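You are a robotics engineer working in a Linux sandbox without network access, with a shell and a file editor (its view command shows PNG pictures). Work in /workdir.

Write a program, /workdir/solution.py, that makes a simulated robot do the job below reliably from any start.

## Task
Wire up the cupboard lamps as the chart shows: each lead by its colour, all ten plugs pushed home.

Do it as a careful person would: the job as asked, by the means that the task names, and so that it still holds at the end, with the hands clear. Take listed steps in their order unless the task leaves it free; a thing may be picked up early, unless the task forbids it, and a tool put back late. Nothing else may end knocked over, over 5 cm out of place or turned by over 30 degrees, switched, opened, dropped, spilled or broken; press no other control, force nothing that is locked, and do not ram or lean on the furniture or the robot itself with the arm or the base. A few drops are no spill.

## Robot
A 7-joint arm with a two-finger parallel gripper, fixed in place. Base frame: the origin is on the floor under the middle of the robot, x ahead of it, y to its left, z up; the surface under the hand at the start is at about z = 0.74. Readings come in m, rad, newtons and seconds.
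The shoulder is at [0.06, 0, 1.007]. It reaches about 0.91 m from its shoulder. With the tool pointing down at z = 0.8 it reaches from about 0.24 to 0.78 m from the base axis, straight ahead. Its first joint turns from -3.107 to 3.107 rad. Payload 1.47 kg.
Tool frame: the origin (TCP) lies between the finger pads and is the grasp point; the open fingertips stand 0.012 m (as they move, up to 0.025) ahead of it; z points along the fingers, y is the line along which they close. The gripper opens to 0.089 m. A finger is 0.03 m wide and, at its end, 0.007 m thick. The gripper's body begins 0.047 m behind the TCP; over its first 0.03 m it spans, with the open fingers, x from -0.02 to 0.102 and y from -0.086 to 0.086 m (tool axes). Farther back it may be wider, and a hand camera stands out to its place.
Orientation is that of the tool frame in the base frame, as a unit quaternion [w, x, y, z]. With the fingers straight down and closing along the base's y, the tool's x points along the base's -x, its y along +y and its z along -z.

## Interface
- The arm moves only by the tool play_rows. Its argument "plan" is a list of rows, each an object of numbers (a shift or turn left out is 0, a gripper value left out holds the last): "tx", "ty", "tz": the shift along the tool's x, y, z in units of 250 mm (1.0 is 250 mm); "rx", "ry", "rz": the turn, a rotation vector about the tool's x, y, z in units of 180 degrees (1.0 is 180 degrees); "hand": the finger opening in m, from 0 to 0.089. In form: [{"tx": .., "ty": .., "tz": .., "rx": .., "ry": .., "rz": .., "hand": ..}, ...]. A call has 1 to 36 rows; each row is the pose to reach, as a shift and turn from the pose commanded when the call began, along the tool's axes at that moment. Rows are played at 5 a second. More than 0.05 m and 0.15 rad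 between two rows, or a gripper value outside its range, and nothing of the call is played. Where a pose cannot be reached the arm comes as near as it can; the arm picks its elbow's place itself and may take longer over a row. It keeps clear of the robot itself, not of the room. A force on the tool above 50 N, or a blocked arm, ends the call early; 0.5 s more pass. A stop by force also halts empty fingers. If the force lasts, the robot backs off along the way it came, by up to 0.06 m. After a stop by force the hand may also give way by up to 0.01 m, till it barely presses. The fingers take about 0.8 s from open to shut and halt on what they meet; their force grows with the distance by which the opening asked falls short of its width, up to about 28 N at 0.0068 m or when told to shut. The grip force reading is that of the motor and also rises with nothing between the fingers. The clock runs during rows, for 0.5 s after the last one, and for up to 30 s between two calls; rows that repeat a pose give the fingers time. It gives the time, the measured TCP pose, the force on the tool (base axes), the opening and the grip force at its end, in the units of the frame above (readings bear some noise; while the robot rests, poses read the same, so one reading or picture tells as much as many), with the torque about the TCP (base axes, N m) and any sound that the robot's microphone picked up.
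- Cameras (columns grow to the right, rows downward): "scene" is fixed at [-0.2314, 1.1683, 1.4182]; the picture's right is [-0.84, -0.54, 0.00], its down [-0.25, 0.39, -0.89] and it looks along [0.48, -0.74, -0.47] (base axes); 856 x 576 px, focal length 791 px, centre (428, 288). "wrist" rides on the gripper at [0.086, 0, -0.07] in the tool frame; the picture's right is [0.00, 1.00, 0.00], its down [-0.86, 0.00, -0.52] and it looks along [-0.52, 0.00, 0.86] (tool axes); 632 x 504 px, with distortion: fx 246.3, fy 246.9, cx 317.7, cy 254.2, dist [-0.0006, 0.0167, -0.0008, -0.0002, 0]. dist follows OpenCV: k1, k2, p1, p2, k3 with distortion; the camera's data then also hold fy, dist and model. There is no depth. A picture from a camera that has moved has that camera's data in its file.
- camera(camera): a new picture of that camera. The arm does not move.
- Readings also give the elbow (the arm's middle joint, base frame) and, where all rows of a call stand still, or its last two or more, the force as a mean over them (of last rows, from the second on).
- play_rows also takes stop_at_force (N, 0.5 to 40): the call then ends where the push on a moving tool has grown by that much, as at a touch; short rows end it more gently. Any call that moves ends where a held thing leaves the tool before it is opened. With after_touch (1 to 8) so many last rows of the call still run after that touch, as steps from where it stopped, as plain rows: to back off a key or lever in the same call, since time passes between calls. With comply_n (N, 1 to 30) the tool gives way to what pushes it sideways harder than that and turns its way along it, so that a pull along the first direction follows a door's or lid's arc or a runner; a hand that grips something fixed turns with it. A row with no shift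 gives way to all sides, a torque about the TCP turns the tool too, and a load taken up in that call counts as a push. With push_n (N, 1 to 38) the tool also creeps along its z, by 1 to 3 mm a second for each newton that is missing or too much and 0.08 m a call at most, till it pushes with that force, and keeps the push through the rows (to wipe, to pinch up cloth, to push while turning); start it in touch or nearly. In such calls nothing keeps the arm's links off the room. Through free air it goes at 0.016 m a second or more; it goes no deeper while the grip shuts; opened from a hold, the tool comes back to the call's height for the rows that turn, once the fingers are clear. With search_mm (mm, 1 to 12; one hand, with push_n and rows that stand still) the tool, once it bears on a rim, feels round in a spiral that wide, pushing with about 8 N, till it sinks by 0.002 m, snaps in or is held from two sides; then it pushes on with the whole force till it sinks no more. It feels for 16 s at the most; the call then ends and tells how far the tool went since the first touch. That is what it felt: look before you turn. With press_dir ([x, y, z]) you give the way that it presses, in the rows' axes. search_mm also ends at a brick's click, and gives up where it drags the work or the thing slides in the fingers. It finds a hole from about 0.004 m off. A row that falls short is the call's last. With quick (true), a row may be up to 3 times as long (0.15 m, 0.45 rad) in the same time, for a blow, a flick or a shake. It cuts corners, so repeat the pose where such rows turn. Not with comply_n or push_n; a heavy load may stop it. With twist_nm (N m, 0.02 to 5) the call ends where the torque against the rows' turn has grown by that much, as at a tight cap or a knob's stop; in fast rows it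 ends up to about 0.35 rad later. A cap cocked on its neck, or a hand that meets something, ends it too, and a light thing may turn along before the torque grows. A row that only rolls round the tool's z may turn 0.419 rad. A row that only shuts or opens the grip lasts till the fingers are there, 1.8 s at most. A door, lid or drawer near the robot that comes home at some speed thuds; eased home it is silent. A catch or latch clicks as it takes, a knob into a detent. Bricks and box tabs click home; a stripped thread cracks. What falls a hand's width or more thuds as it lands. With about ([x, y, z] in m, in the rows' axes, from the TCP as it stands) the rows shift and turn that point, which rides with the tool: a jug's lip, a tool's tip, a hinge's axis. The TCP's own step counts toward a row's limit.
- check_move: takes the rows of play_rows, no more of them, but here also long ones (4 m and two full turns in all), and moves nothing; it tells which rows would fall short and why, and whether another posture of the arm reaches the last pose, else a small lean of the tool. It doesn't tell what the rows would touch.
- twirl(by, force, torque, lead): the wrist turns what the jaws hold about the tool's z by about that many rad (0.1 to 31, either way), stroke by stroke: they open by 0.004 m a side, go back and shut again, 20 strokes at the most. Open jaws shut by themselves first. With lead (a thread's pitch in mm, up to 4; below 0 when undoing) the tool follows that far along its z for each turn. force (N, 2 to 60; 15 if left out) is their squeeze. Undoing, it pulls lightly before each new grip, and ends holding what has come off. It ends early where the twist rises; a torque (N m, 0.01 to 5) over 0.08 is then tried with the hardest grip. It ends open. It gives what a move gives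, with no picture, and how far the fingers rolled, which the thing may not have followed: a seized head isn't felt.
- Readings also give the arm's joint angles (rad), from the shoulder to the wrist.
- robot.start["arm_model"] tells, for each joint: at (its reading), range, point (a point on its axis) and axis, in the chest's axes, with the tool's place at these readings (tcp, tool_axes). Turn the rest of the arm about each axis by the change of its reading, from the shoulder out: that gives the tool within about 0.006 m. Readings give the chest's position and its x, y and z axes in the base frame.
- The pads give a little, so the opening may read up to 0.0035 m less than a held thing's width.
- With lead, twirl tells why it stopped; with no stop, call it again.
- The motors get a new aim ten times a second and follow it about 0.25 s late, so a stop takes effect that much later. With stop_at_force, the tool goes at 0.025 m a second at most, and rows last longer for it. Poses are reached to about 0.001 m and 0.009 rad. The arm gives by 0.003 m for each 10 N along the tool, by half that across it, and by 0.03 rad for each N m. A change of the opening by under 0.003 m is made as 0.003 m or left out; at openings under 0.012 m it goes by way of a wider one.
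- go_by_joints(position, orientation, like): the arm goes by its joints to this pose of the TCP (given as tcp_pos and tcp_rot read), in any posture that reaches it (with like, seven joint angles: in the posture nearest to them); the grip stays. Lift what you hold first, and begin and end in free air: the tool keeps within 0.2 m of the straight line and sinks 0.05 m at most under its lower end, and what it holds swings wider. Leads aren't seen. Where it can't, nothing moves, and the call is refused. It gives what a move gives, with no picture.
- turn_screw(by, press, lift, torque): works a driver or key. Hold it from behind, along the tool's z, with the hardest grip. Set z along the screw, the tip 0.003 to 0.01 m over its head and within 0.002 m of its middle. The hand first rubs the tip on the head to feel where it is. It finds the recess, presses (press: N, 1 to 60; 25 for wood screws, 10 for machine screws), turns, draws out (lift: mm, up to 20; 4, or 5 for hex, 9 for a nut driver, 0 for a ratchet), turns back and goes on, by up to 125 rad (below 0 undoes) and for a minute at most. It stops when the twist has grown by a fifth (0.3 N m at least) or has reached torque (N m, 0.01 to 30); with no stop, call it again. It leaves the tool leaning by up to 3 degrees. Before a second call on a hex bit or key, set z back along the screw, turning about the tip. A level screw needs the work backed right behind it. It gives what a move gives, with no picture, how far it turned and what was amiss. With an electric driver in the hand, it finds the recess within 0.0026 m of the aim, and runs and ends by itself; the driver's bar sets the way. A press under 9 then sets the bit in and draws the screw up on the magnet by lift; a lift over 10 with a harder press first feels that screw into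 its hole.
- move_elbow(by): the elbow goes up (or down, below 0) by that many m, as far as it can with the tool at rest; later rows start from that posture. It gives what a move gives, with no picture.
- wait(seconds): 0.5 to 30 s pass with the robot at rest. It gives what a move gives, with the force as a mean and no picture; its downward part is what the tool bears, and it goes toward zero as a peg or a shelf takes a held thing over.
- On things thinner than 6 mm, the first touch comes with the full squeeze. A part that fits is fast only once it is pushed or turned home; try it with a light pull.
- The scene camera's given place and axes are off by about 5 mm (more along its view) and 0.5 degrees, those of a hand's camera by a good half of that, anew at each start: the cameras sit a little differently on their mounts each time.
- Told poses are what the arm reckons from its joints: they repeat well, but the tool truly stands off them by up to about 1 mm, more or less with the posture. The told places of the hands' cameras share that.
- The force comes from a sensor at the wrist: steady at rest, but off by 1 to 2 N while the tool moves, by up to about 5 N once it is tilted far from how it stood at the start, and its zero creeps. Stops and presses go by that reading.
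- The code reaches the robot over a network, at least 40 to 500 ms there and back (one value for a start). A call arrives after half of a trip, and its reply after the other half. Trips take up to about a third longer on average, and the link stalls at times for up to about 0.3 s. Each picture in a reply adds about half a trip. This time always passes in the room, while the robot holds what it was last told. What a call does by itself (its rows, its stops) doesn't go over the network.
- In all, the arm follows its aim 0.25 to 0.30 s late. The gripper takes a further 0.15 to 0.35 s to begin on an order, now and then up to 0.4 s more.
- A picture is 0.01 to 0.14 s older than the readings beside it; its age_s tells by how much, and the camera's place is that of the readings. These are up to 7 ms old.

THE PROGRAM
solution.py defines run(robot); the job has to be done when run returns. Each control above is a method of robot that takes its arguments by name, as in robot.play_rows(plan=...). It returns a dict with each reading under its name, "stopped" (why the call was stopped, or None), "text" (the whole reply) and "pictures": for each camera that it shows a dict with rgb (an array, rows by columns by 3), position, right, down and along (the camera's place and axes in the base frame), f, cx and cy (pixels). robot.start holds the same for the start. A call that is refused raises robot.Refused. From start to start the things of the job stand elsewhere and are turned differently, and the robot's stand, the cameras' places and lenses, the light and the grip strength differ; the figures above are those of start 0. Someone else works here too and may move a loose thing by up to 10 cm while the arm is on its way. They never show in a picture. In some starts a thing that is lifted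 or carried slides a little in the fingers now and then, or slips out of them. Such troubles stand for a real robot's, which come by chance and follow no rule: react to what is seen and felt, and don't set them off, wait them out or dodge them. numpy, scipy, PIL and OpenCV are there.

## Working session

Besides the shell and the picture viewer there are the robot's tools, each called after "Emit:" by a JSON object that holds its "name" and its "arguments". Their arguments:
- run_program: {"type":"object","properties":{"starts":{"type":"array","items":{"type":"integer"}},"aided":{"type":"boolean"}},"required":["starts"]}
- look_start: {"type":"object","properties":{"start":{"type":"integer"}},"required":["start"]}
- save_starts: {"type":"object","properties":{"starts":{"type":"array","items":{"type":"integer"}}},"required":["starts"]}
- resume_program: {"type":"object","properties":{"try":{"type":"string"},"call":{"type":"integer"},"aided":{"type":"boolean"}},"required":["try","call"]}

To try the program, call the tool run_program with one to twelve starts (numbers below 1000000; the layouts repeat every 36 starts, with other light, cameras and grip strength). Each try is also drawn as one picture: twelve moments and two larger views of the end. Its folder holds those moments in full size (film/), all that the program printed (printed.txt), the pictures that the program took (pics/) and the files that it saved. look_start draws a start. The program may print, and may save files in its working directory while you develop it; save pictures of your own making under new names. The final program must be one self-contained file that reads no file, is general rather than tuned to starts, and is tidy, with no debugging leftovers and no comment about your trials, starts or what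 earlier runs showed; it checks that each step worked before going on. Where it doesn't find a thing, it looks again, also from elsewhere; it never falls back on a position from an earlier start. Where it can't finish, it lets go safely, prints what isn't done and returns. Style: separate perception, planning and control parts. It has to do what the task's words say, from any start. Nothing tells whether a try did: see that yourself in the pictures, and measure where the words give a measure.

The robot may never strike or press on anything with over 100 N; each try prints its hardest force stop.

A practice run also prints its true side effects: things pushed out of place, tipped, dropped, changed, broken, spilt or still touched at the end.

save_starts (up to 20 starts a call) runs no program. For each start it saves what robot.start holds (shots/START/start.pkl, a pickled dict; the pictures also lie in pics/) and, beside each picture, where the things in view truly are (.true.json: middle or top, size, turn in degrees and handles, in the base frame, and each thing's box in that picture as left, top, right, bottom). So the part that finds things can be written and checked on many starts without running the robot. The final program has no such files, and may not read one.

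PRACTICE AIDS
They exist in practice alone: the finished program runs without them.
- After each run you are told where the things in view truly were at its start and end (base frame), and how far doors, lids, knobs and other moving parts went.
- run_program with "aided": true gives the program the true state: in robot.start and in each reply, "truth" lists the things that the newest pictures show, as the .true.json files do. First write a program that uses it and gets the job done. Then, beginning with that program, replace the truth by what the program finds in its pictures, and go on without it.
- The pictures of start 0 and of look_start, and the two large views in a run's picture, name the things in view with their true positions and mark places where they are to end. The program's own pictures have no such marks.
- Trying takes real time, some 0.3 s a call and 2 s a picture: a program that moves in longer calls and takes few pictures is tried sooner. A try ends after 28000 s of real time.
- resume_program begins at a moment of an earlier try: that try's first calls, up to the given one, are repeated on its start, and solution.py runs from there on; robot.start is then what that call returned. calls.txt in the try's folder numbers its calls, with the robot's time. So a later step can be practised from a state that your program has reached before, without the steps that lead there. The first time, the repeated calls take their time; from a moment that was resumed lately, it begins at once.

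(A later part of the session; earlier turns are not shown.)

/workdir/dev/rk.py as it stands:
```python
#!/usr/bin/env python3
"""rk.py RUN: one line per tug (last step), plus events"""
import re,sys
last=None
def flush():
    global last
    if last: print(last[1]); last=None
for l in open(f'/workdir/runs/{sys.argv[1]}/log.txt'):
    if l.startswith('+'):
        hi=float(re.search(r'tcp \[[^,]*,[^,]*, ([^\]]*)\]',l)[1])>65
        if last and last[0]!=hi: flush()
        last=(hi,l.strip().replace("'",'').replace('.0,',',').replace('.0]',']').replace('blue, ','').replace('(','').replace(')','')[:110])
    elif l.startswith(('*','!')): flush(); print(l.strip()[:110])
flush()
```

```bash
cd /workdir; for r in 049_start68 049_start41 049_start60; do echo == $r; python3 dev/rk.py $r | sed 's/wiri, //; s/shift //; s/tcp //' | cut -c1-90 | head -40; done; grep -n "view" runs/049_start68/log.txt | sed -n '22,44p' | tr -d '\n' | cut -c1-700
```

```text
== 049_start68
* pinch blue 0.135 chart [0.6821, 0.3241, 0.74] -99.0086
+ [175, -5, 85] w 0.0028 0.033 [[52, -27], [399, 82], [36, 100]]
+ [24, -36, 44] w 0.0028 -0.017 [[-140, -36], [372, 90], [-12, 89]]
+ [186, -5, 85] w 0.0028 0.021 [[61, -14], [372, 75], [24, 98]]
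+ [24, -36, 43] w 0.0024 -0.016 [[-137, -10], [369, 91], [-11, 92]]
+ [208, -5, 85] w 0.0024 0.02 [[84, -10], [377, 77], [24, 98]]
+ [14, -36, 44] w 0.0024 -0.022 [[-150, -24], [357, 86], [-16, 91]]
+ [219, -5, 85] w 0.0024 0.017 [[94, -13], [358, 73], [22, 98]]
+ [13, -36, 43] w 0.0024 -0.021 [[-151, -48], [352, 87], [-14, 95]]
+ [231, -5, 85] w 0.0024 0.019 [[106, -11], [356, 76], [25, 99]]
+ [14, -36, 44] w 0.0024 -0.02 [[-151, -48], [348, 90], [-13, 96]]
+ [241, -5, 85] w 0.0024 0.02 [[116, -10], [352, 78], [27, 100]]
+ [13, -36, 44] w 0.002 -0.021 [[-151, -49], [346, 91], [-12, 97]]
+ [252, -5, 85] w 0.002 0.022 [[128, -9], [352, 82], [30, 102]]
+ [14, -36, 43] w 0.002 -0.019 [[-151, -42], [345, 96], [-9, 99]]
+ [263, -5, 85] w 0.0016 0.021 [[138, -7], [348, 86], [28, 100]]
+ [2, -36, 44] w 0.0012 -0.023 [[-162, -51], [334, 96], [-12, 99]]
+ [274, -4, 84] w 0.0004 0.017 [[148, -7], [331, 87], [25, 102]]
+ [3, -36, 44] w 0.0 -0.017 [[-162, -49], [332, 108], [-6, 100]]
! step  SETBACK the pinched cord could not be moved
* pinch blue None chart [0.6922, 0.3462, 0.74] -105.0086
+ [342, 122, 120] w 0.0128 0.009 [[95, -15], [348, 124], [19, 109]]
! step  SETBACK the chart still holds the cord
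* pinch blue None chart [0.6994, 0.3238, 0.74] -101.0086
+ [117, -40, 331] w 0.0128 -0.007 [[105, -37], [323, 83], [-3, 89]]
! step  SETBACK the chart still holds the cord
* pinch blue None chart [0.6863, 0.346, 0.74] -106.0086
+ [328, 126, 118] w 0.0128 0.01 [[94, 0], [333, 129], [18, 112]]
! step  SETBACK the chart still holds the cord
* pinch blue None chart [0.6952, 0.3235, 0.74] -102.0086
+ [333, 100, 106] w 0.0132 0.008 [[73, -20], [339, 103], [16, 106]]
! step  SETBACK the chart still holds the cord
* pinch blue None chart [0.701, 0.3051, 0.74] -99.0086
+ [98, -43, 334] w 0.0128 -0.007 [[87, -42], [318, 70], [-2, 101]]
! step  SETBACK the chart still holds the cord
* pinch blue None chart [0.6902, 0.3274, 0.74] -103.0086
+ [124, -54, 353] w 0.0128 -0.006 [[116, -37], [303, 90], [0, 97]]
! step  SETBACK the chart still holds the cord
== 049_start41
* pinch blue 0.185 chart [0.8488, 0.2593, 0.74] -99.9943
+ [260, -13, 86] w 0.0012 0.021 [[-5, -62], [333, 52], [25, 96]]
+ [76, -42, 41] w 0.0012 -0.018 [[-142, -130], [270, 58], [-14, 91]]
+ [282, -13, 86] w 0.0007 0.021 [[19, -61], [26, 96]]
+ [97, -42, 41] w 0.0005 -0.028 [[-127, -130], [222, 81], [-21, 88]]
+ [304, -13, 85] w 0.0 0.025 [[39, -58], [30, 96]]
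+ [76, -43, 41] w 0.0 -0.021 [[-129, -129], [214, 100], [-12, 94]]
! step  SETBACK the pinched cord could not be moved
* pinch blue None chart [0.8534, 0.2848, 0.74] -105.4943
! step  SETBACK no plug that can be taken is in sight
* pinch blue None chart [0.8534, 0.2846, 0.74] -105.4943
! step  SETBACK no plug that can be taken is in sight
* pinch blue None chart [0.8534, 0.2847, 0.74] -105.4943
! step  SETBACK no plug that can be taken is in sight
* pinch blue None chart [0.8536, 0.2849, 0.74] -105.4943
! step  SETBACK no plug that can be taken is in sight
* pinch blue None chart [0.8535, 0.2847, 0.74] -105.4943
! step  SETBACK no plug that can be taken is in sight
* pinch blue None chart [0.8538, 0.2851, 0.74] -105.4943
! step  SETBACK no plug that can be taken is in sight
== 049_start60
* pinch blue -0.2 chart [0.6668, 0.2033, 0.74] -84.5391
+ [-238, -15, 79] w 0.0029 -0.026 [[-256, 70], [-25, 95]]
+ [-79, -33, 45] w 0.0026 0.032 [[-215, 13], [19, 92]]
+ [-467, -13, 78] w 0.0016 0.018 []
* rock True
* pinch blue None chart [0.6657, 0.1754, 0.74] -79.0391
! step  SETBACK no plug that can be taken is in sight
* pinch blue None chart [0.6658, 0.1755, 0.74] -79.0391
! step  SETBACK no plug that can be taken is in sight
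* pinch blue None chart [0.6658, 0.1756, 0.74] -79.0391
! step  SETBACK no plug that can be taken is in sight
* pinch blue None chart [0.6659, 0.1753, 0.74] -79.0391
! step  SETBACK no plug that can be taken is in sight
* pinch blue None chart [0.6658, 0.1755, 0.74] -79.0391
! step  SETBACK no plug that can be taken is in sight
* pinch blue None chart [0.6659, 0.1753, 0.74] -79.0391
! step  SETBACK no plug that can be taken is in sight
68:  #64 view 2171:  #67 view 2278:  #74 view 2383:  #79 view 2490:  #86 view 2599:  #95 view 26108:  #104 view 27118:  #114 view 28126:  #122 view 29136:  #132 view 30144:  #140 view 31154:  #150 view 32162:  #158 view 33172:  #168 view 34180:  #176 view 35190:  #186 view 36200:  #196 view 37210:  #206 view 38218:  #214 view 39225:  #220 view 40227:  #222 view 41229:  #224 view 42231:  #226 view 43
```

```bash
cd /workdir && ls && ls dev dev/bak && diff -rq src dev/bak/src_final1; cat build.sh
```

```text
build.sh
dev
pics
runs
shots
solution.py
src
start0
v
dev:
ba0.py
bak
base0.py
base1.py
base2.py
ca0.py
ca1.py
ca2.py
ca3.py
ca4.py
ca5.py
ca6.py
ca7.py
cam0.py
collect.py
cs.py
cs2.py
e1.py
ed.py
elb.py
fp0.py
fp1.py
hook.py
ih0.py
kin0.py
la0.py
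la1.py
lg.py
load.py
mem.py
mkstate.py
ov.py
pl0.py
pl1.py
rk.py
s0.py
sc0.py
sg.py
sh.py
sh0.py
sh1.py
sh2.py
sh3.py
shade.pkl
state.py
state41.py
state68.py
t1.py
t2.py
t3.py
traces.py
wall.py
x1.py
x2.py
x3.py
x4.py
x5.py
x6.py
x7.py
x8.py
x9.py
y1.py
y2.py
y3.py
y4.py
yw.py

dev/bak:
solution_final1.py
src_0040
src_0045
src_0130
src_0135
src_0320_rewrite
src_0335
src_1638
src_1815
src_1840_plugrock
src_1915
src_1930_cordgrip
src_2000_plugtugs
src_2200
src_final1
Files src/20_bench.py and dev/bak/src_final1/20_bench.py differ
Files src/50_work.py and dev/bak/src_final1/50_work.py differ
Files src/70_survey.py and dev/bak/src_final1/70_survey.py differ
Files src/80_hand.py and dev/bak/src_final1/80_hand.py differ
Files src/90_job.py and dev/bak/src_final1/90_job.py differ
#!/bin/bash
# usage: ./build.sh [extra dev files...]
cd /workdir && cat src/*.py "$@" > solution.py && python3 -c "import ast;ast.parse(open('solution.py').read())" && wc -l solution.py
```

```bash
cd /workdir && cp -r src dev/bak/src_pitched && cp dev/bak/src_final1/50_work.py src/ && grep -n "MOST_STROKES" src/*.py; diff -r dev/bak/src_final1 src
```

```text
src/80_hand.py:89:    MOST_STROKES = 30  # to and fro with one grip
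src/80_hand.py:194:        for tug in rocking.tugs * self.MOST_STROKES:
diff -r dev/bak/src_final1/20_bench.py src/20_bench.py
183c183
<     """How far the chart has slid along its foot between two prints; None if too little of it shows.
---
>     """How far the chart has moved along its foot and up its face between two prints; None if too little of it shows.
195c195
<     return (peak(votes)[1] - columns) * PRINT_STEP if votes.max() > 1.0 else None
---
>     return (peak(votes) - PRINT_MARGINS)[::-1] * PRINT_STEP if votes.max() > 1.0 else None
diff -r dev/bak/src_final1/70_survey.py src/70_survey.py
110,112c110,117
<         """The chart's print as the fixed camera sees it now."""
<         view = View(self.arm.picture("scene"), self.arm.pose, self.arm.width, self.bench, np.zeros(6))
<         return chart_print(view, self.bench.chart_sheet())
---
>         """Take the hand out of the fixed camera's way; returns a function that tells how the chart has moved since."""
>         def print_now():
>             view = View(self.arm.picture("scene"), self.arm.pose, self.arm.width, self.bench, np.zeros(6))
>             return chart_print(view, self.bench.chart_sheet())
> 
>         self.travel(self.arm.kinematics.tool)
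>         at_rest = print_now()
>         return lambda: chart_shift(at_rest, print_now())
diff -r dev/bak/src_final1/80_hand.py src/80_hand.py
89c89
<     MOST_STROKES = 20  # to and fro with one grip
---
>     MOST_STROKES = 30  # to and fro with one grip
153a154,164
>     def carry_past_chart(self, watch, *poses):
>         """Carry in short steps, and stop if the chart comes along; tells whether it stayed."""
>         for pose in poses:
>             count = int(np.linalg.norm(pose.p - self.arm.aim.p) / self.SWAY) + 1
>             for step in self.arm.kinematics.blend(self.arm.aim, pose, np.arange(1, count + 1) / count):
>                 self.carry(step, careful=True)
>                 seen = watch()
>                 if seen is not None and np.linalg.norm(seen) > self.SWAY / 2:
>                     return False
>         return True
> 
179,180c190
<         self.eyes.travel(self.arm.kinematics.tool)
<         at_rest = self.eyes.watch_chart()
---
>         watch = self.eyes.watch_chart()
188,189c198,199
<                 seen = chart_shift(at_rest, self.eyes.watch_chart())
<                 if seen is None or abs(shifts[0] + seen) > 3 * self.SWAY:
---
>                 seen = watch()
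>                 if seen is None or abs(shifts[0] + seen[0]) > 3 * self.SWAY:
191c201
<                 shifts.append(shifts[0] + seen)
---
>                 shifts.append(shifts[0] + seen[0])
diff -r dev/bak/src_final1/90_job.py src/90_job.py
137a138
>         watch = self.eyes.watch_chart() if self.rockings[plug.colour] else None
143c144,149
<         hand.carry(*route.wary, careful=True)
---
>         if watch is None:
>             hand.carry(*route.wary, careful=True)
>         elif not hand.carry_past_chart(watch, *route.wary):
>             self.rockings[plug.colour] += 1
>             self.unpinched.discard(plug.colour)
>             raise Setback("the chart still holds the cord")
```

```bash
cd /workdir && sed -i 's/MOST_STROKES = 30/MOST_STROKES = 20/' src/80_hand.py && ./build.sh && cat src/00_head.py src/10*.py src/20_bench.py
```

```text
2112 solution.py
"""Wire up the cupboard lamps: read the chart, then plug in both ends of the five leads.

Perception finds the rail, its sockets, the chart and the plugs in wrist pictures.
Planning chooses viewpoints, grasps, the order of work and where loose ends are laid.
Control moves the arm, checks each step and repeats what did not work.
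"""
from collections import Counter
from dataclasses import dataclass
from functools import cached_property, lru_cache, partial
from itertools import product

import cv2
import numpy as np
from scipy.ndimage import label, maximum_filter
from scipy.optimize import least_squares, linear_sum_assignment
from scipy.spatial.transform import Rotation

# ======================================================================================
# Dimensions of the kit (m) and geometry
# ======================================================================================

TABLE_Z = 0.74
UP = np.array([0.0, 0.0, 1.0])

# Rail frame: the origin is on the table under the first socket; x runs along the rail to the
# lamps, y into the sockets, z up.
SOCKETS = {"power unit OUT": 0.0, "dimmer IN": 0.085, "dimmer OUT": 0.135, "splitter IN": 0.22,
           "splitter A": 0.265, "splitter B": 0.30, "splitter C": 0.335,
           "sink lamp": 0.44, "rack lamp": 0.54, "coffee lamp": 0.64}
SOCKET_HEIGHT = 0.036
RAIL_SPAN, RAIL_DEPTH, RAIL_HEIGHT, CLAMP = (-0.114, 0.706), (-0.003, 0.089), 0.018, 0.022
UNIT_DEPTH = 0.072
UNITS = ((-0.085, 0.026, 0.058), (0.065, 0.155, 0.058), (0.2, 0.361, 0.058),  # from, to, top
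         (0.404, 0.476, 0.065), (0.504, 0.576, 0.065), (0.604, 0.676, 0.065))

CHART_WIDTH, CHART_LENGTH, CHART_LEAN, CHART_BASE = 0.42, 0.305, np.radians(30), 0.193

# Plug frame: the origin is in the middle of the square body; x points to the barrel's tip.
PLUG_HALF, PLUG_FRONT, PLUG_TIP, PLUG_TAIL = 0.0064, 0.014, 0.024, -0.024
LEAD_LENGTH = {"black": 0.204, "grey": 0.204, "red": 0.224, "yellow": 0.375, "blue": 0.545}
COLOURS = tuple(LEAD_LENGTH)
OPENING = 0.022  # of the empty hand


def unit(v):
    return v / np.linalg.norm(v, axis=-1, keepdims=True)


def ramp(x, low, high):
    return np.clip((x - low) / (high - low), 0.0, 1.0)


def wrap(angle):
    return (angle + np.pi) % (2 * np.pi) - np.pi


def turn(rotvec):
    return cv2.Rodrigues(np.array(rotvec, float))[0]


def turn_between(a, b):
    """The rotation vector, in the axes of a, that takes orientation a to b."""
    return Rotation.from_matrix(a.T @ b).as_rotvec()


def between(x, low, high):
    return (x >= low) & (x <= high)


def heading(direction):
    return np.arctan2(direction[1], direction[0])


@dataclass
class Frame:
    """A place p with axes R (as columns)."""
    p: np.ndarray
    R: np.ndarray

    def __matmul__(self, other):
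        return Frame(self.out(other.p), self.R @ other.R)

    def inverse(self):
        return Frame(-self.p @ self.R, self.R.T)

    def out(self, points):
        return np.asarray(points, float) @ self.R.T + self.p

    def into(self, points):
        return (np.asarray(points, float) - self.p) @ self.R

    def shifted(self, by):
        return Frame(self.p + by, self.R)

    def offset(self, shift=(0, 0, 0), rotvec=(0, 0, 0)):
        """This frame, shifted and turned along its own axes."""
        return self @ Frame(np.array(shift, float), turn(rotvec))


def level_frame(x, y, z, yaw):
    return Frame(np.array([x, y, z], float), turn([0, 0, yaw]))


@dataclass
class Box:
    frame: Frame
    low: tuple
    high: tuple

    def distance(self, points):
        """Signed distance of points from the box."""
        local = self.frame.into(points)
        gap = np.maximum(self.low - local, local - self.high)
        return np.linalg.norm(np.maximum(gap, 0), axis=-1) + np.minimum(gap.max(axis=-1), 0)

    def corners(self):
        return self.frame.out(list(product(*zip(self.low, self.high))))

    def hit(self, origin, rays):
        """How far each ray goes till it meets the box (inf for a miss)."""
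        start = self.frame.into(origin)
        near, far = 0.0, np.inf
        for axis in range(3):
            slope = rays @ self.frame.R[:, axis].astype(np.float32) + 1e-9
            a = float(self.low[axis] - start[axis]) / slope
            b = float(self.high[axis] - start[axis]) / slope
            near, far = np.maximum(near, np.minimum(a, b)), np.minimum(far, np.maximum(a, b))
        return np.where(near < far, near, np.inf)


def plug_box(frame):
    return Box(frame, (PLUG_TAIL, -PLUG_HALF, -PLUG_HALF), (PLUG_FRONT + 0.006, PLUG_HALF, PLUG_HALF))


def fingertip_z(opening):
    """How far the fingertips stand ahead of the TCP: the fingers swing on parallel links."""
    return np.sqrt(0.055 ** 2 - (opening / 2 - 0.009) ** 2) - 0.030


def hand_parts(opening):
    """The gripper as convex parts, each given by the corners of its two end faces (tool frame)."""
    def slab(z, half_x, y_low, y_high, x=0.0):
        return [(x - half_x, y_low, z), (x + half_x, y_low, z), (x + half_x, y_high, z), (x - half_x, y_high, z)]

    y, tip = opening / 2, fingertip_z(opening)
    sections = [slab(tip, 0.015, y, y + 0.007), slab(tip - 0.036, 0.016, y, y + 0.014),
                slab(tip - 0.058, 0.017, y, y + 0.035), slab(-0.09, 0.018, 0.01, 0.062)]
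    finger = [np.array(a + b) for a, b in zip(sections, sections[1:])]
    body = [slab(-0.047, 0.022, -0.035, 0.035), slab(-0.075, 0.038, -0.052, 0.052), slab(-0.30, 0.06, -0.055, 0.055)]
    camera = slab(-0.05, 0.02, -0.022, 0.022, 0.085) + slab(-0.10, 0.025, -0.022, 0.022, 0.085)
    return (finger + [part * [1, -1, 1] for part in finger]
            + [np.array(a + b) for a, b in zip(body, body[1:])] + [np.array(camera)])


class Bench:
    """What stands still: the rail, the table top and the chart, as far as they are known."""

    def __init__(self):
        self.rail = None
        self.chart = None  # level frame at the middle of the chart's foot, axes like the rail's
        self.chart_at_first = None  # where it was first found
        self.top = ((RAIL_SPAN[0] - 0.2, -0.2), (RAIL_SPAN[1] + 0.15, 0.35))  # table, in the rail frame
        self.plugged = {}  # socket: colour of the plug in it

    def rail_boxes(self):
        if self.rail is None:
            return []
        (x0, x1), (y0, y1) = RAIL_SPAN, RAIL_DEPTH
        return ([Box(self.rail, (x0, y0, 0), (x1, y1, RAIL_HEIGHT)),
                 Box(self.rail, (x0 - CLAMP, 0.027, 0), (x1 + CLAMP, 0.06, RAIL_HEIGHT + 0.003))]
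                + [Box(self.rail, (a, 0, 0), (b, UNIT_DEPTH, top)) for a, b, top in UNITS])

    def place_chart(self, frame):
        self.chart, self.chart_at_first = frame, self.chart_at_first or frame

    def chart_sheet(self):
        """The chart's face: x to the right, y up the sheet, z out of it."""
        return self.chart.offset(rotvec=(np.pi / 2 - CHART_LEAN, 0, 0))

    def chart_boxes(self):
        if self.chart is None:
            return []
        half = CHART_WIDTH / 2 + 0.005
        return [Box(self.chart_sheet(), (-half, 0, -0.03), (half, CHART_LENGTH + 0.005, 0.003)),
                Box(self.chart, (-half, 0, 0), (half, CHART_BASE, 0.01))]

    def walls(self):
        """The room beyond the table's ends, where a wall may stand."""
        if self.rail is None:
            return []
        (left, _), (right, _) = self.top
        return [Box(self.rail, (a, -2, -1), (b, 2, 2)) for a, b in ((left - 1, left + 0.025), (right - 0.025, right + 1))]

    def boxes(self):
        plugs = [plug_box(self.seat(socket)) for socket in self.plugged]
        return self.rail_boxes() + self.chart_boxes() + self.walls() + plugs

    def table_margin(self, points):
        """How far points lie inside the table's edges."""
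        local = self.rail.into(points)[..., :2]
        return np.minimum(local - self.top[0], self.top[1] - local).min(axis=-1)

    def seat(self, socket):
        """The frame of a plug that is home in this socket."""
        return self.rail.offset((SOCKETS[socket], -PLUG_FRONT, SOCKET_HEIGHT), (0, 0, np.pi / 2))


# ======================================================================================
# Perception: pictures
# ======================================================================================

@lru_cache(maxsize=4)
def pixel_rays(shape, focal, centre, dist):
    """The unit ray of each pixel, in the camera's axes."""
    matrix = np.array([[focal[0], 0, centre[0]], [0, focal[1], centre[1]], [0, 0, 1]])
    pixels = np.indices(shape)[::-1].reshape(2, -1).T.astype(np.float32)
    flat = cv2.undistortPoints(pixels[:, None], matrix, np.array(dist))[:, 0]
    return unit(np.c_[flat, np.ones(len(flat))]).reshape(*shape, 3).astype(np.float32)


def blur(image, sigma):
    return cv2.GaussianBlur(np.asarray(image, np.float32), (0, 0), sigma)


def local_mean(image, weight, sigma, default):
    """A wide weighted blur, which tends to the default where there is no weight."""
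    size = image.shape[1::-1]
    weight = weight.astype(np.float32)[..., None]
    stack = cv2.resize(np.dstack([image * weight, weight]), None, fx=0.25, fy=0.25, interpolation=cv2.INTER_AREA)
    stack = blur(stack, sigma / 4)
    mean = (stack[..., :-1] + 0.01 * default) / (stack[..., -1:] + 0.01)
    return cv2.resize(mean.astype(np.float32), size)


class View:
    """One wrist picture, with its camera and what its pixels show.

    `mount` is how the camera truly sits relative to its told place: a shift and a turn.
    """

    def __init__(self, picture, tool, opening, bench, mount):
        self.picture, self.tool, self.opening, self.bench = picture, tool, opening, bench
        self.rgb = np.asarray(picture["rgb"])
        self.shape = self.rgb.shape[:2]
        axes = np.array([picture["right"], picture["down"], picture["along"]], float).T
        self.told = Frame(np.array(picture["position"], float), Rotation.from_matrix(axes).as_matrix())
        self.camera = self.told.offset(mount[:3], mount[3:])
        self.focal = (float(picture["f"]), float(picture.get("fy", picture["f"])))
        self.centre = (float(picture["cx"]), float(picture["cy"]))
        self.dist = tuple(float(k) for k in picture.get("dist", np.zeros(5)))

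    def renewed(self, mount):
        """The same picture, read with what is now known of the camera and the bench."""
        return View(self.picture, self.tool, self.opening, self.bench, mount)

    def project(self, points, camera=None):
        local = (camera or self.camera).into(points)
        depth = np.maximum(local[..., 2], 1e-3)
        x, y = np.clip(local[..., 0] / depth, -4, 4), np.clip(local[..., 1] / depth, -4, 4)
        k1, k2, p1, p2, k3 = self.dist
        r2 = x * x + y * y
        gain = 1 + r2 * (k1 + r2 * (k2 + r2 * k3))
        bent = [x * gain + 2 * p1 * x * y + p2 * (r2 + 2 * x * x), y * gain + p1 * (r2 + 2 * y * y) + 2 * p2 * x * y]
        return np.stack(bent, axis=-1) * self.focal + self.centre

    def sample(self, image, points):
        """The image's values where a 2-D array of points shows; 0 outside the picture."""
        pixels = self.project(points).astype(np.float32)
        return cv2.remap(np.asarray(image, np.float32), pixels[..., 0], pixels[..., 1], cv2.INTER_LINEAR)

    def outline(self, parts, margin):
        """Mask of convex parts, widened by a margin in pixels."""
        mask = np.zeros(self.shape, np.uint8)
        for part in parts:
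            if self.camera.into(part)[:, 2].max() > 0.02:
                cv2.fillConvexPoly(mask, cv2.convexHull(np.round(self.project(part)).astype(np.int32)), 1)
        return cv2.dilate(mask, np.ones((2 * margin + 1,) * 2, np.uint8)) > 0

    @cached_property
    def rays(self):
        return pixel_rays(self.shape, self.focal, self.centre, self.dist) @ self.camera.R.T.astype(np.float32)

    @cached_property
    def open_sight(self):
        """The pixels that the gripper doesn't cover."""
        parts = hand_parts(self.opening)
        fingers = self.outline([self.tool.out(part) for part in parts[:6]], 6)
        palm_row = self.project(self.tool.out([0.024, 0, -0.047]))[1]
        fingers[int(min(palm_row, 0.84 * self.shape[0])):] = True
        return ~fingers

    @cached_property
    def rail_range(self):
        """For each pixel, how far away the rail or a unit on it is."""
        return self._range(self.bench.rail_boxes())

    @cached_property
    def chart_range(self):
        return self._range(self.bench.chart_boxes())

    def _range(self, boxes):
        coarse = np.ascontiguousarray(self.rays[::2, ::2])
        nearest = np.full(coarse.shape[:2], np.inf, np.float32)
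        for box in boxes:
            nearest = np.minimum(nearest, box.hit(self.camera.p, coarse))
        nearest = cv2.erode(np.minimum(nearest, 9).astype(np.float32), np.ones((3, 3), np.uint8))
        return nearest.repeat(2, 0).repeat(2, 1)[:self.shape[0], :self.shape[1]]

    @cached_property
    def over_table(self):
        """The pixels in open sight whose rays end on the table top, unless something stands on it."""
        reach = (self.camera.p[2] - TABLE_Z) / np.maximum(-self.rays[..., 2], 0.02)
        if self.bench.rail is None:
            inside = reach < 0.7
        else:
            inside = self.bench.table_margin(self.camera.p + self.rays * reach[..., None]) > 0.003
        return inside & self.open_sight & (self.chart_range > 5)

    @cached_property
    def on_table(self):
        return self.over_table & (self.rail_range > 5)

    @cached_property
    def tones(self):
        """Per pixel: log red over green, log green over blue, log brightness."""
        level = np.log(blur(self.rgb, 0.7) + 6)
        return np.dstack([level[..., 0] - level[..., 1], level[..., 1] - level[..., 2], level[..., 1]])

    @cached_property
    def wood(self):
        """The tones of the bare table near each pixel, with its light, shade and sheen."""
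        region = self.on_table if self.on_table.sum() > 2000 else self.open_sight
        warmth = self.tones[..., 0] + self.tones[..., 1]
        low, high = np.percentile(warmth[region], [40, 90])
        usual = np.median(self.tones[region & (warmth >= low) & (warmth <= high)], axis=0)
        off = self.tones - usual
        bare = region & (warmth > 0.55 * (usual[0] + usual[1])) & (off[..., 0] < 0.15) & (off[..., 1] < 0.2)
        bare = cv2.erode(bare.astype(np.uint8), np.ones((3, 3), np.uint8))
        return local_mean(self.tones, bare, 12, usual)

    @cached_property
    def relative(self):
        return self.tones - self.wood

    @cached_property
    def paleness(self):
        """0 for wood, about 1 for anything white, grey or black."""
        return -(self.relative[..., 0] + self.relative[..., 1]) / np.clip(self.wood[..., 0] + self.wood[..., 1], 0.3, 0.62)

    @cached_property
    def darkness(self):
        """How much darker each pixel is than its surroundings, for things no wider than a plug."""
        size = 2 * int(0.013 * self.focal[0] / max(self.camera.p[2] - TABLE_Z, 0.1)) + 1
        level = np.ascontiguousarray(self.tones[..., 2])
        return cv2.morphologyEx(level, cv2.MORPH_BLACKHAT, cv2.getStructuringElement(cv2.MORPH_ELLIPSE, (size, size)))

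    @cached_property
    def blueness(self):
        """About -0.5 for wood, 0 for white and 1 for blue."""
        return -(self.tones[..., 0] + self.tones[..., 1]) - 0.4 * (self.relative[..., 0] + self.relative[..., 1])

    @cached_property
    def evidence(self):
        """For each lead colour, how much each pixel shows it (0 to 1); grey counts as black too."""
        red_green, green_blue = self.relative[..., 0], self.relative[..., 1]
        blue = ramp(self.blueness, 0.45, 0.85)
        red = ramp(red_green - 0.3 * np.maximum(green_blue, 0), 0.1, 0.36)
        yellow = ramp(green_blue - np.abs(red_green), 0.14, 0.46)
        plain = (1 - blue) * (1 - red) * (1 - yellow)
        grey = ramp(self.paleness, 0.25, 0.7) * plain
        black = np.maximum(grey, ramp(self.darkness, 0.35, 0.8) * plain)
        return {"red": red, "yellow": yellow, "blue": blue, "black": black, "grey": grey}

    def cord_evidence(self, colour):
        """The evidence for a cord, which is so thin that its blue is mixed with the wood's hue."""
        return ramp(self.blueness, 0.1, 0.6) if colour == "blue" else self.evidence[colour]

    def telling(self, colour, place=None):
        """The pixels that tell whether something of this colour is at this place, or on the table."""
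        if colour in ("black", "grey"):
            mask = self.on_table
        else:
            distance = 5 if place is None else np.linalg.norm(place - self.camera.p)
            mask = self.open_sight & (self.rail_range > distance) & (self.chart_range > 5)
        seats = [self.bench.seat(socket) for socket in self.bench.plugged]
        others = [plug_box(seat).corners() for seat in seats if place is None or np.linalg.norm(seat.p - place) > 0.015]
        return mask & ~self.outline(others, 2)


def grid(frame, xs, ys, z=0.0):
    """Points of a plane in this frame; rows go along y."""
    x, y = np.meshgrid(xs, ys)
    return frame.out(np.dstack([x, y, np.full_like(x, z)]))


def mosaic(views, images, masks, points):
    """The mean of the images over the points, nearer views counting more; and where anything was seen."""
    total = weights = 0.0
    for view, image, mask in zip(views, images, masks):
        weight = (view.sample(mask, points) > 0.99) / np.linalg.norm(points - view.camera.p, axis=-1) ** 6
        values = view.sample(image, points).reshape(*weight.shape, -1)
        total, weights = total + values * weight[..., None], weights + weight
    return (total / np.maximum(weights, 1e-9)[..., None]).astype(np.float32), weights > 0


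def peak(scores):
    """Row and column of the highest score, to a fraction of a pixel."""
    index = np.unravel_index(scores.argmax(), scores.shape)
    place = np.array(index, float)
    for axis, line in enumerate((scores[:, index[1]], scores[index[0]])):
        i = index[axis]
        if 0 < i < len(line) - 1:
            place[axis] += 0.5 * (line[i - 1] - line[i + 1]) / min(line[i - 1] - 2 * line[i] + line[i + 1], -1e-9)
    return place


# ======================================================================================
# Perception: rail, sockets, table and chart
# ======================================================================================

def match_on_table(views, images, masks, around, spans, z, pattern, pattern_spans, step=0.004):
    """Find a pattern(x, y) on a level plane, turned by up to 20 degrees from the frame `around`.

    Returns the pattern's frame and the correlation.
    """
    xs, ys = (np.arange(a, b, step) for a, b in spans)
    px, py = (np.arange(a, b, step) for a, b in pattern_spans)
    template = blur(pattern(*np.meshgrid(px, py)), 0.8)
    full_contrast = ((template - template.mean(axis=(0, 1))) ** 2).sum()
    middle = np.array([xs.mean(), ys.mean(), 0])
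    best = None, -1.0

    def match_at(angle):
        frame = around.offset(middle, (0, 0, angle)).offset(-middle)
        picture, _ = mosaic(views, images, masks, grid(frame, xs, ys, z))
        contrast = cv2.matchTemplate(picture, template, cv2.TM_CCOEFF) / full_contrast
        scores = np.nan_to_num(cv2.matchTemplate(picture, template, cv2.TM_CCOEFF_NORMED)) * ramp(contrast, 0.1, 0.3)
        row, column = peak(scores)
        return frame.offset((xs[0] + column * step - px[0], ys[0] + row * step - py[0], 0)), scores.max()

    angle = 0.0
    for reach, count in ((20, 11), (2, 5), (0.5, 3)):
        for candidate in angle + np.radians(np.linspace(-reach, reach, count)):
            found = match_at(candidate)
            if found[1] > best[1]:
                best, angle = found, candidate
    return best


def find_rail(views):
    """The rail's frame, to a few mm: a pale strip on the wood with one dark and five bright units."""
    def pattern(x, y):
        strip = between(x, *RAIL_SPAN) & between(y, -0.003, 0.083)
        shade = -0.2 * strip
        for index, (a, b, _) in enumerate(UNITS):
            shade[between(x, a, b) & between(y, 0, UNIT_DEPTH)] = 0.3 if index else -0.6
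        return np.dstack([strip, shade])

    images = [blur(np.dstack([np.clip(view.paleness, 0, 1), np.clip(view.relative[..., 2], -0.7, 0.4)]), 1.5)
              for view in views]
    frame, score = match_on_table(
        views, images, [view.open_sight for view in views], level_frame(0, 0, TABLE_Z, -np.pi / 2),
        ((-0.92, 0.56), (0.22, 0.95)), 0.052, pattern, ((-0.16, 0.75), (-0.04, 0.125)))
    return frame if score > 0.5 else None


def spot_sockets(view, rail, slack):
    """(socket index, pixel) of each socket's ring that the view shows within `slack` of its expected place."""
    step, half = 0.00035, 24
    radius = np.hypot(*np.meshgrid(*[np.arange(-half, half + 1) * step] * 2))
    shifts = int(slack / step)
    offsets = np.arange(-half - shifts, half + shifts + 1) * step
    grey = view.rgb.astype(np.float32).mean(axis=2)
    found = []
    for index, along in enumerate(SOCKETS.values()):
        face = rail.offset((along, 0, SOCKET_HEIGHT), (np.pi / 2, 0, 0))
        sight = face.into(view.camera.p)
        if np.linalg.norm(sight) > 0.26 or unit(sight)[2] < 0.35:
            continue
        if view.sample(view.open_sight, grid(face, [-0.008, 0.008], [-0.008, 0.008])).min() < 1:
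            continue
        ring, housing = (0.75, 1.0) if index else (1.0, 0.3)
        template = blur(np.select([radius < 0.0033, radius < 0.0074], [0.0, ring], housing), 1.5)
        scores = cv2.matchTemplate(view.sample(grey, grid(face, offsets, offsets)), template, cv2.TM_CCOEFF_NORMED)
        place = peak(scores) - shifts
        if scores.max() > 0.88 and np.abs(place).max() < shifts - 1:
            found.append((index, view.project(face.out([place[1] * step, place[0] * step, 0]))))
    return found


def fit_sockets(views, rail, mount):
    """Refine the rail's frame and the camera's mount so that all socket sightings agree.

    Returns both, and whether the sightings bear the result out.
    """
    places = np.array([(along, 0, SOCKET_HEIGHT) for along in SOCKETS.values()])
    spread = np.array([0.02, 0.02, 0.0007, 0.05] + [0.004] * 3 + [0.008] * 3)
    start, x = rail, np.r_[np.zeros(4), mount]
    for slack in (0.016, 0.014, 0.004):
        sightings = [(view, spot_sockets(view.renewed(x[4:]), rail, slack)) for view in views]
        sightings = [(view, [i for i, _ in seen], np.array([px for _, px in seen])) for view, seen in sightings if seen]
        if len(sightings) < 3:
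            return start, mount, False

        def errors(x):
            sockets = start.offset(x[:3], (0, 0, x[3])).out(places)
            misses = [view.project(sockets[indices], view.told.offset(x[4:7], x[7:])) - pixels
                      for view, indices, pixels in sightings]
            return np.r_[np.concatenate(misses).ravel() / 0.5, x / spread]

        fit = least_squares(errors, x, x_scale=spread, loss="soft_l1")
        x = fit.x
        rail = start.offset(x[:3], (0, 0, x[3]))
    seen = {index for _, indices, _ in sightings for index in indices}
    sound = len(seen) >= 6 and len(sightings) > 0.7 * len(views) and np.median(np.abs(fit.fun[:-len(x)])) < 1.2
    return rail.shifted(UP * (TABLE_Z - rail.p[2])), x[4:], sound


def find_table(views, bench):
    """The corners of the table top in the rail frame, as far as the wood can be seen to go.

    A wall may have the wood's hue, so the shorter of the two ends beyond the rail counts for both.
    """
    step = 0.004
    xs, ys = np.arange(-0.36, 0.96, step), np.arange(-0.36, -0.02, step)
    tones, seen = mosaic(views, [blur(view.tones, 1.5) for view in views], [view.open_sight for view in views],
                         grid(bench.rail, xs, ys))
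    near = seen & between(xs, *RAIL_SPAN) & between(ys, -0.12, -0.03)[:, None]
    usual = np.median(tones[near], axis=0)
    wood = seen & (tones[..., 1] > 0.68 * usual[1]) & (tones[..., 0] > 0.55 * usual[0])

    def edge(is_wood, places):
        return places[np.argmax(np.cumsum(is_wood - 0.5))]

    columns = between(xs, *RAIL_SPAN)
    front = edge((wood[:, columns].sum(axis=1) / np.maximum(seen[:, columns].sum(axis=1), 1))[::-1], ys[::-1])
    share = wood[ys > front].sum(axis=0) / np.maximum(seen[ys > front].sum(axis=0), 1)
    left, right = edge(share[xs < 0][::-1], xs[xs < 0][::-1]), edge(share[xs > 0], xs[xs > 0])
    spare = min(RAIL_SPAN[0] - left, right - RAIL_SPAN[1])
    return (RAIL_SPAN[0] - spare, front), (RAIL_SPAN[1] + spare, bench.top[1][1])


def find_chart(views, bench):
    """The frame of the chart's foot: a straight pale edge behind the rail."""
    def pattern(x, y):
        return (np.abs(x) < CHART_WIDTH / 2) & (y > 0)

    images = [np.clip(view.paleness, 0, 1) * (1 - view.evidence["blue"]) * ramp(view.relative[..., 2], -0.5, -0.15)
              for view in views]
    frame, score = match_on_table(
        views, images, [view.open_sight & (view.rail_range > 5) for view in views], bench.rail,
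        ((-0.3, 0.9), (0.05, 0.4)), 0.002, pattern, ((-0.25, 0.25), (-0.028, 0.024)), step=0.003)
    return frame if score > 0.6 else None


INKS = {"black": (0.82, 0.82, 0.8), "grey": (0.36, 0.33, 0.28), "red": (0.2, 0.8, 0.78),
        "yellow": (0.0, 0.2, 0.8), "blue": (0.82, 0.6, 0.2)}  # the share of red, green and blue light they take


def read_chart(view, sheet):
    """For each colour, the two sockets that the chart joins with it; None if it can't be read.

    The chart draws the terminals side by side in the order of the sockets, each with its lead below it.
    """
    points = grid(sheet, np.arange(-0.19, 0.2, 0.001), np.arange(0.11, 0.21, 0.001))
    picture = blur(view.sample(view.rgb, points), 0.6)
    paper = blur(cv2.morphologyEx(picture, cv2.MORPH_CLOSE, np.ones((31, 31), np.uint8)), 3)
    names = [colour for colour in COLOURS for _ in range(2)]
    votes = Counter()
    for row in 1 - picture / np.maximum(paper, 1):
        strength = row.max(axis=1)
        strokes, count = label(strength > 0.2)
        if count == len(SOCKETS):
            inks = np.array([row[np.argmax(strength * (strokes == i + 1))] for i in range(count)])
            misfit = np.linalg.norm(inks[:, None] - [INKS[name] for name in names], axis=2)
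            terminals, choices = linear_sum_assignment(misfit)
            if misfit[terminals, choices].max() < 0.45:
                votes[tuple(names[i] for i in choices)] += 1
    if not votes or max(votes.values()) < max(6, 0.8 * sum(votes.values())):
        return None
    colours = max(votes, key=votes.get)
    return {colour: [socket for socket, c in zip(SOCKETS, colours) if c == colour] for colour in COLOURS}


PRINT_STEP = 0.002
PRINT_MARGINS = (15, 40)  # rows and columns beyond the chart's face


def chart_print(view, sheet):
    """The lines and letters on and round the chart's face, laid flat."""
    above, beside = np.multiply(PRINT_MARGINS, PRINT_STEP)
    xs = np.arange(-CHART_WIDTH / 2 - beside, CHART_WIDTH / 2 + beside, PRINT_STEP)
    points = grid(sheet, xs, np.arange(-above, CHART_LENGTH + above, PRINT_STEP))
    level = np.log(np.maximum(view.sample(view.rgb.min(axis=2), points), 20))
    return blur(np.minimum(cv2.morphologyEx(level, cv2.MORPH_BLACKHAT, np.ones((7, 7), np.uint8)), 0.7), 2)


def chart_shift(before, now):
    """How far the chart has moved along its foot and up its face between two prints; None if too little of it shows.

    The arm may hide much of it, so it is sought patch by patch, and only good matches count.
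    """
    (rows, columns), size = PRINT_MARGINS, 30
    face, votes = before[rows:-rows, columns:-columns], np.zeros((2 * rows + 1, 2 * columns + 1))
    for row, column in product(*(range(0, length - size + 1, size // 2) for length in face.shape)):
        patch = face[row:row + size, column:column + size]
        if patch.std() > 0.03:
            around = now[row:row + size + 2 * rows, column:column + size + 2 * columns]
            votes += np.maximum(cv2.matchTemplate(around, patch, cv2.TM_CCOEFF_NORMED) - 0.7, 0.0)
    votes = blur(votes, 1.5)
    return (peak(votes) - PRINT_MARGINS)[::-1] * PRINT_STEP if votes.max() > 1.0 else None
```

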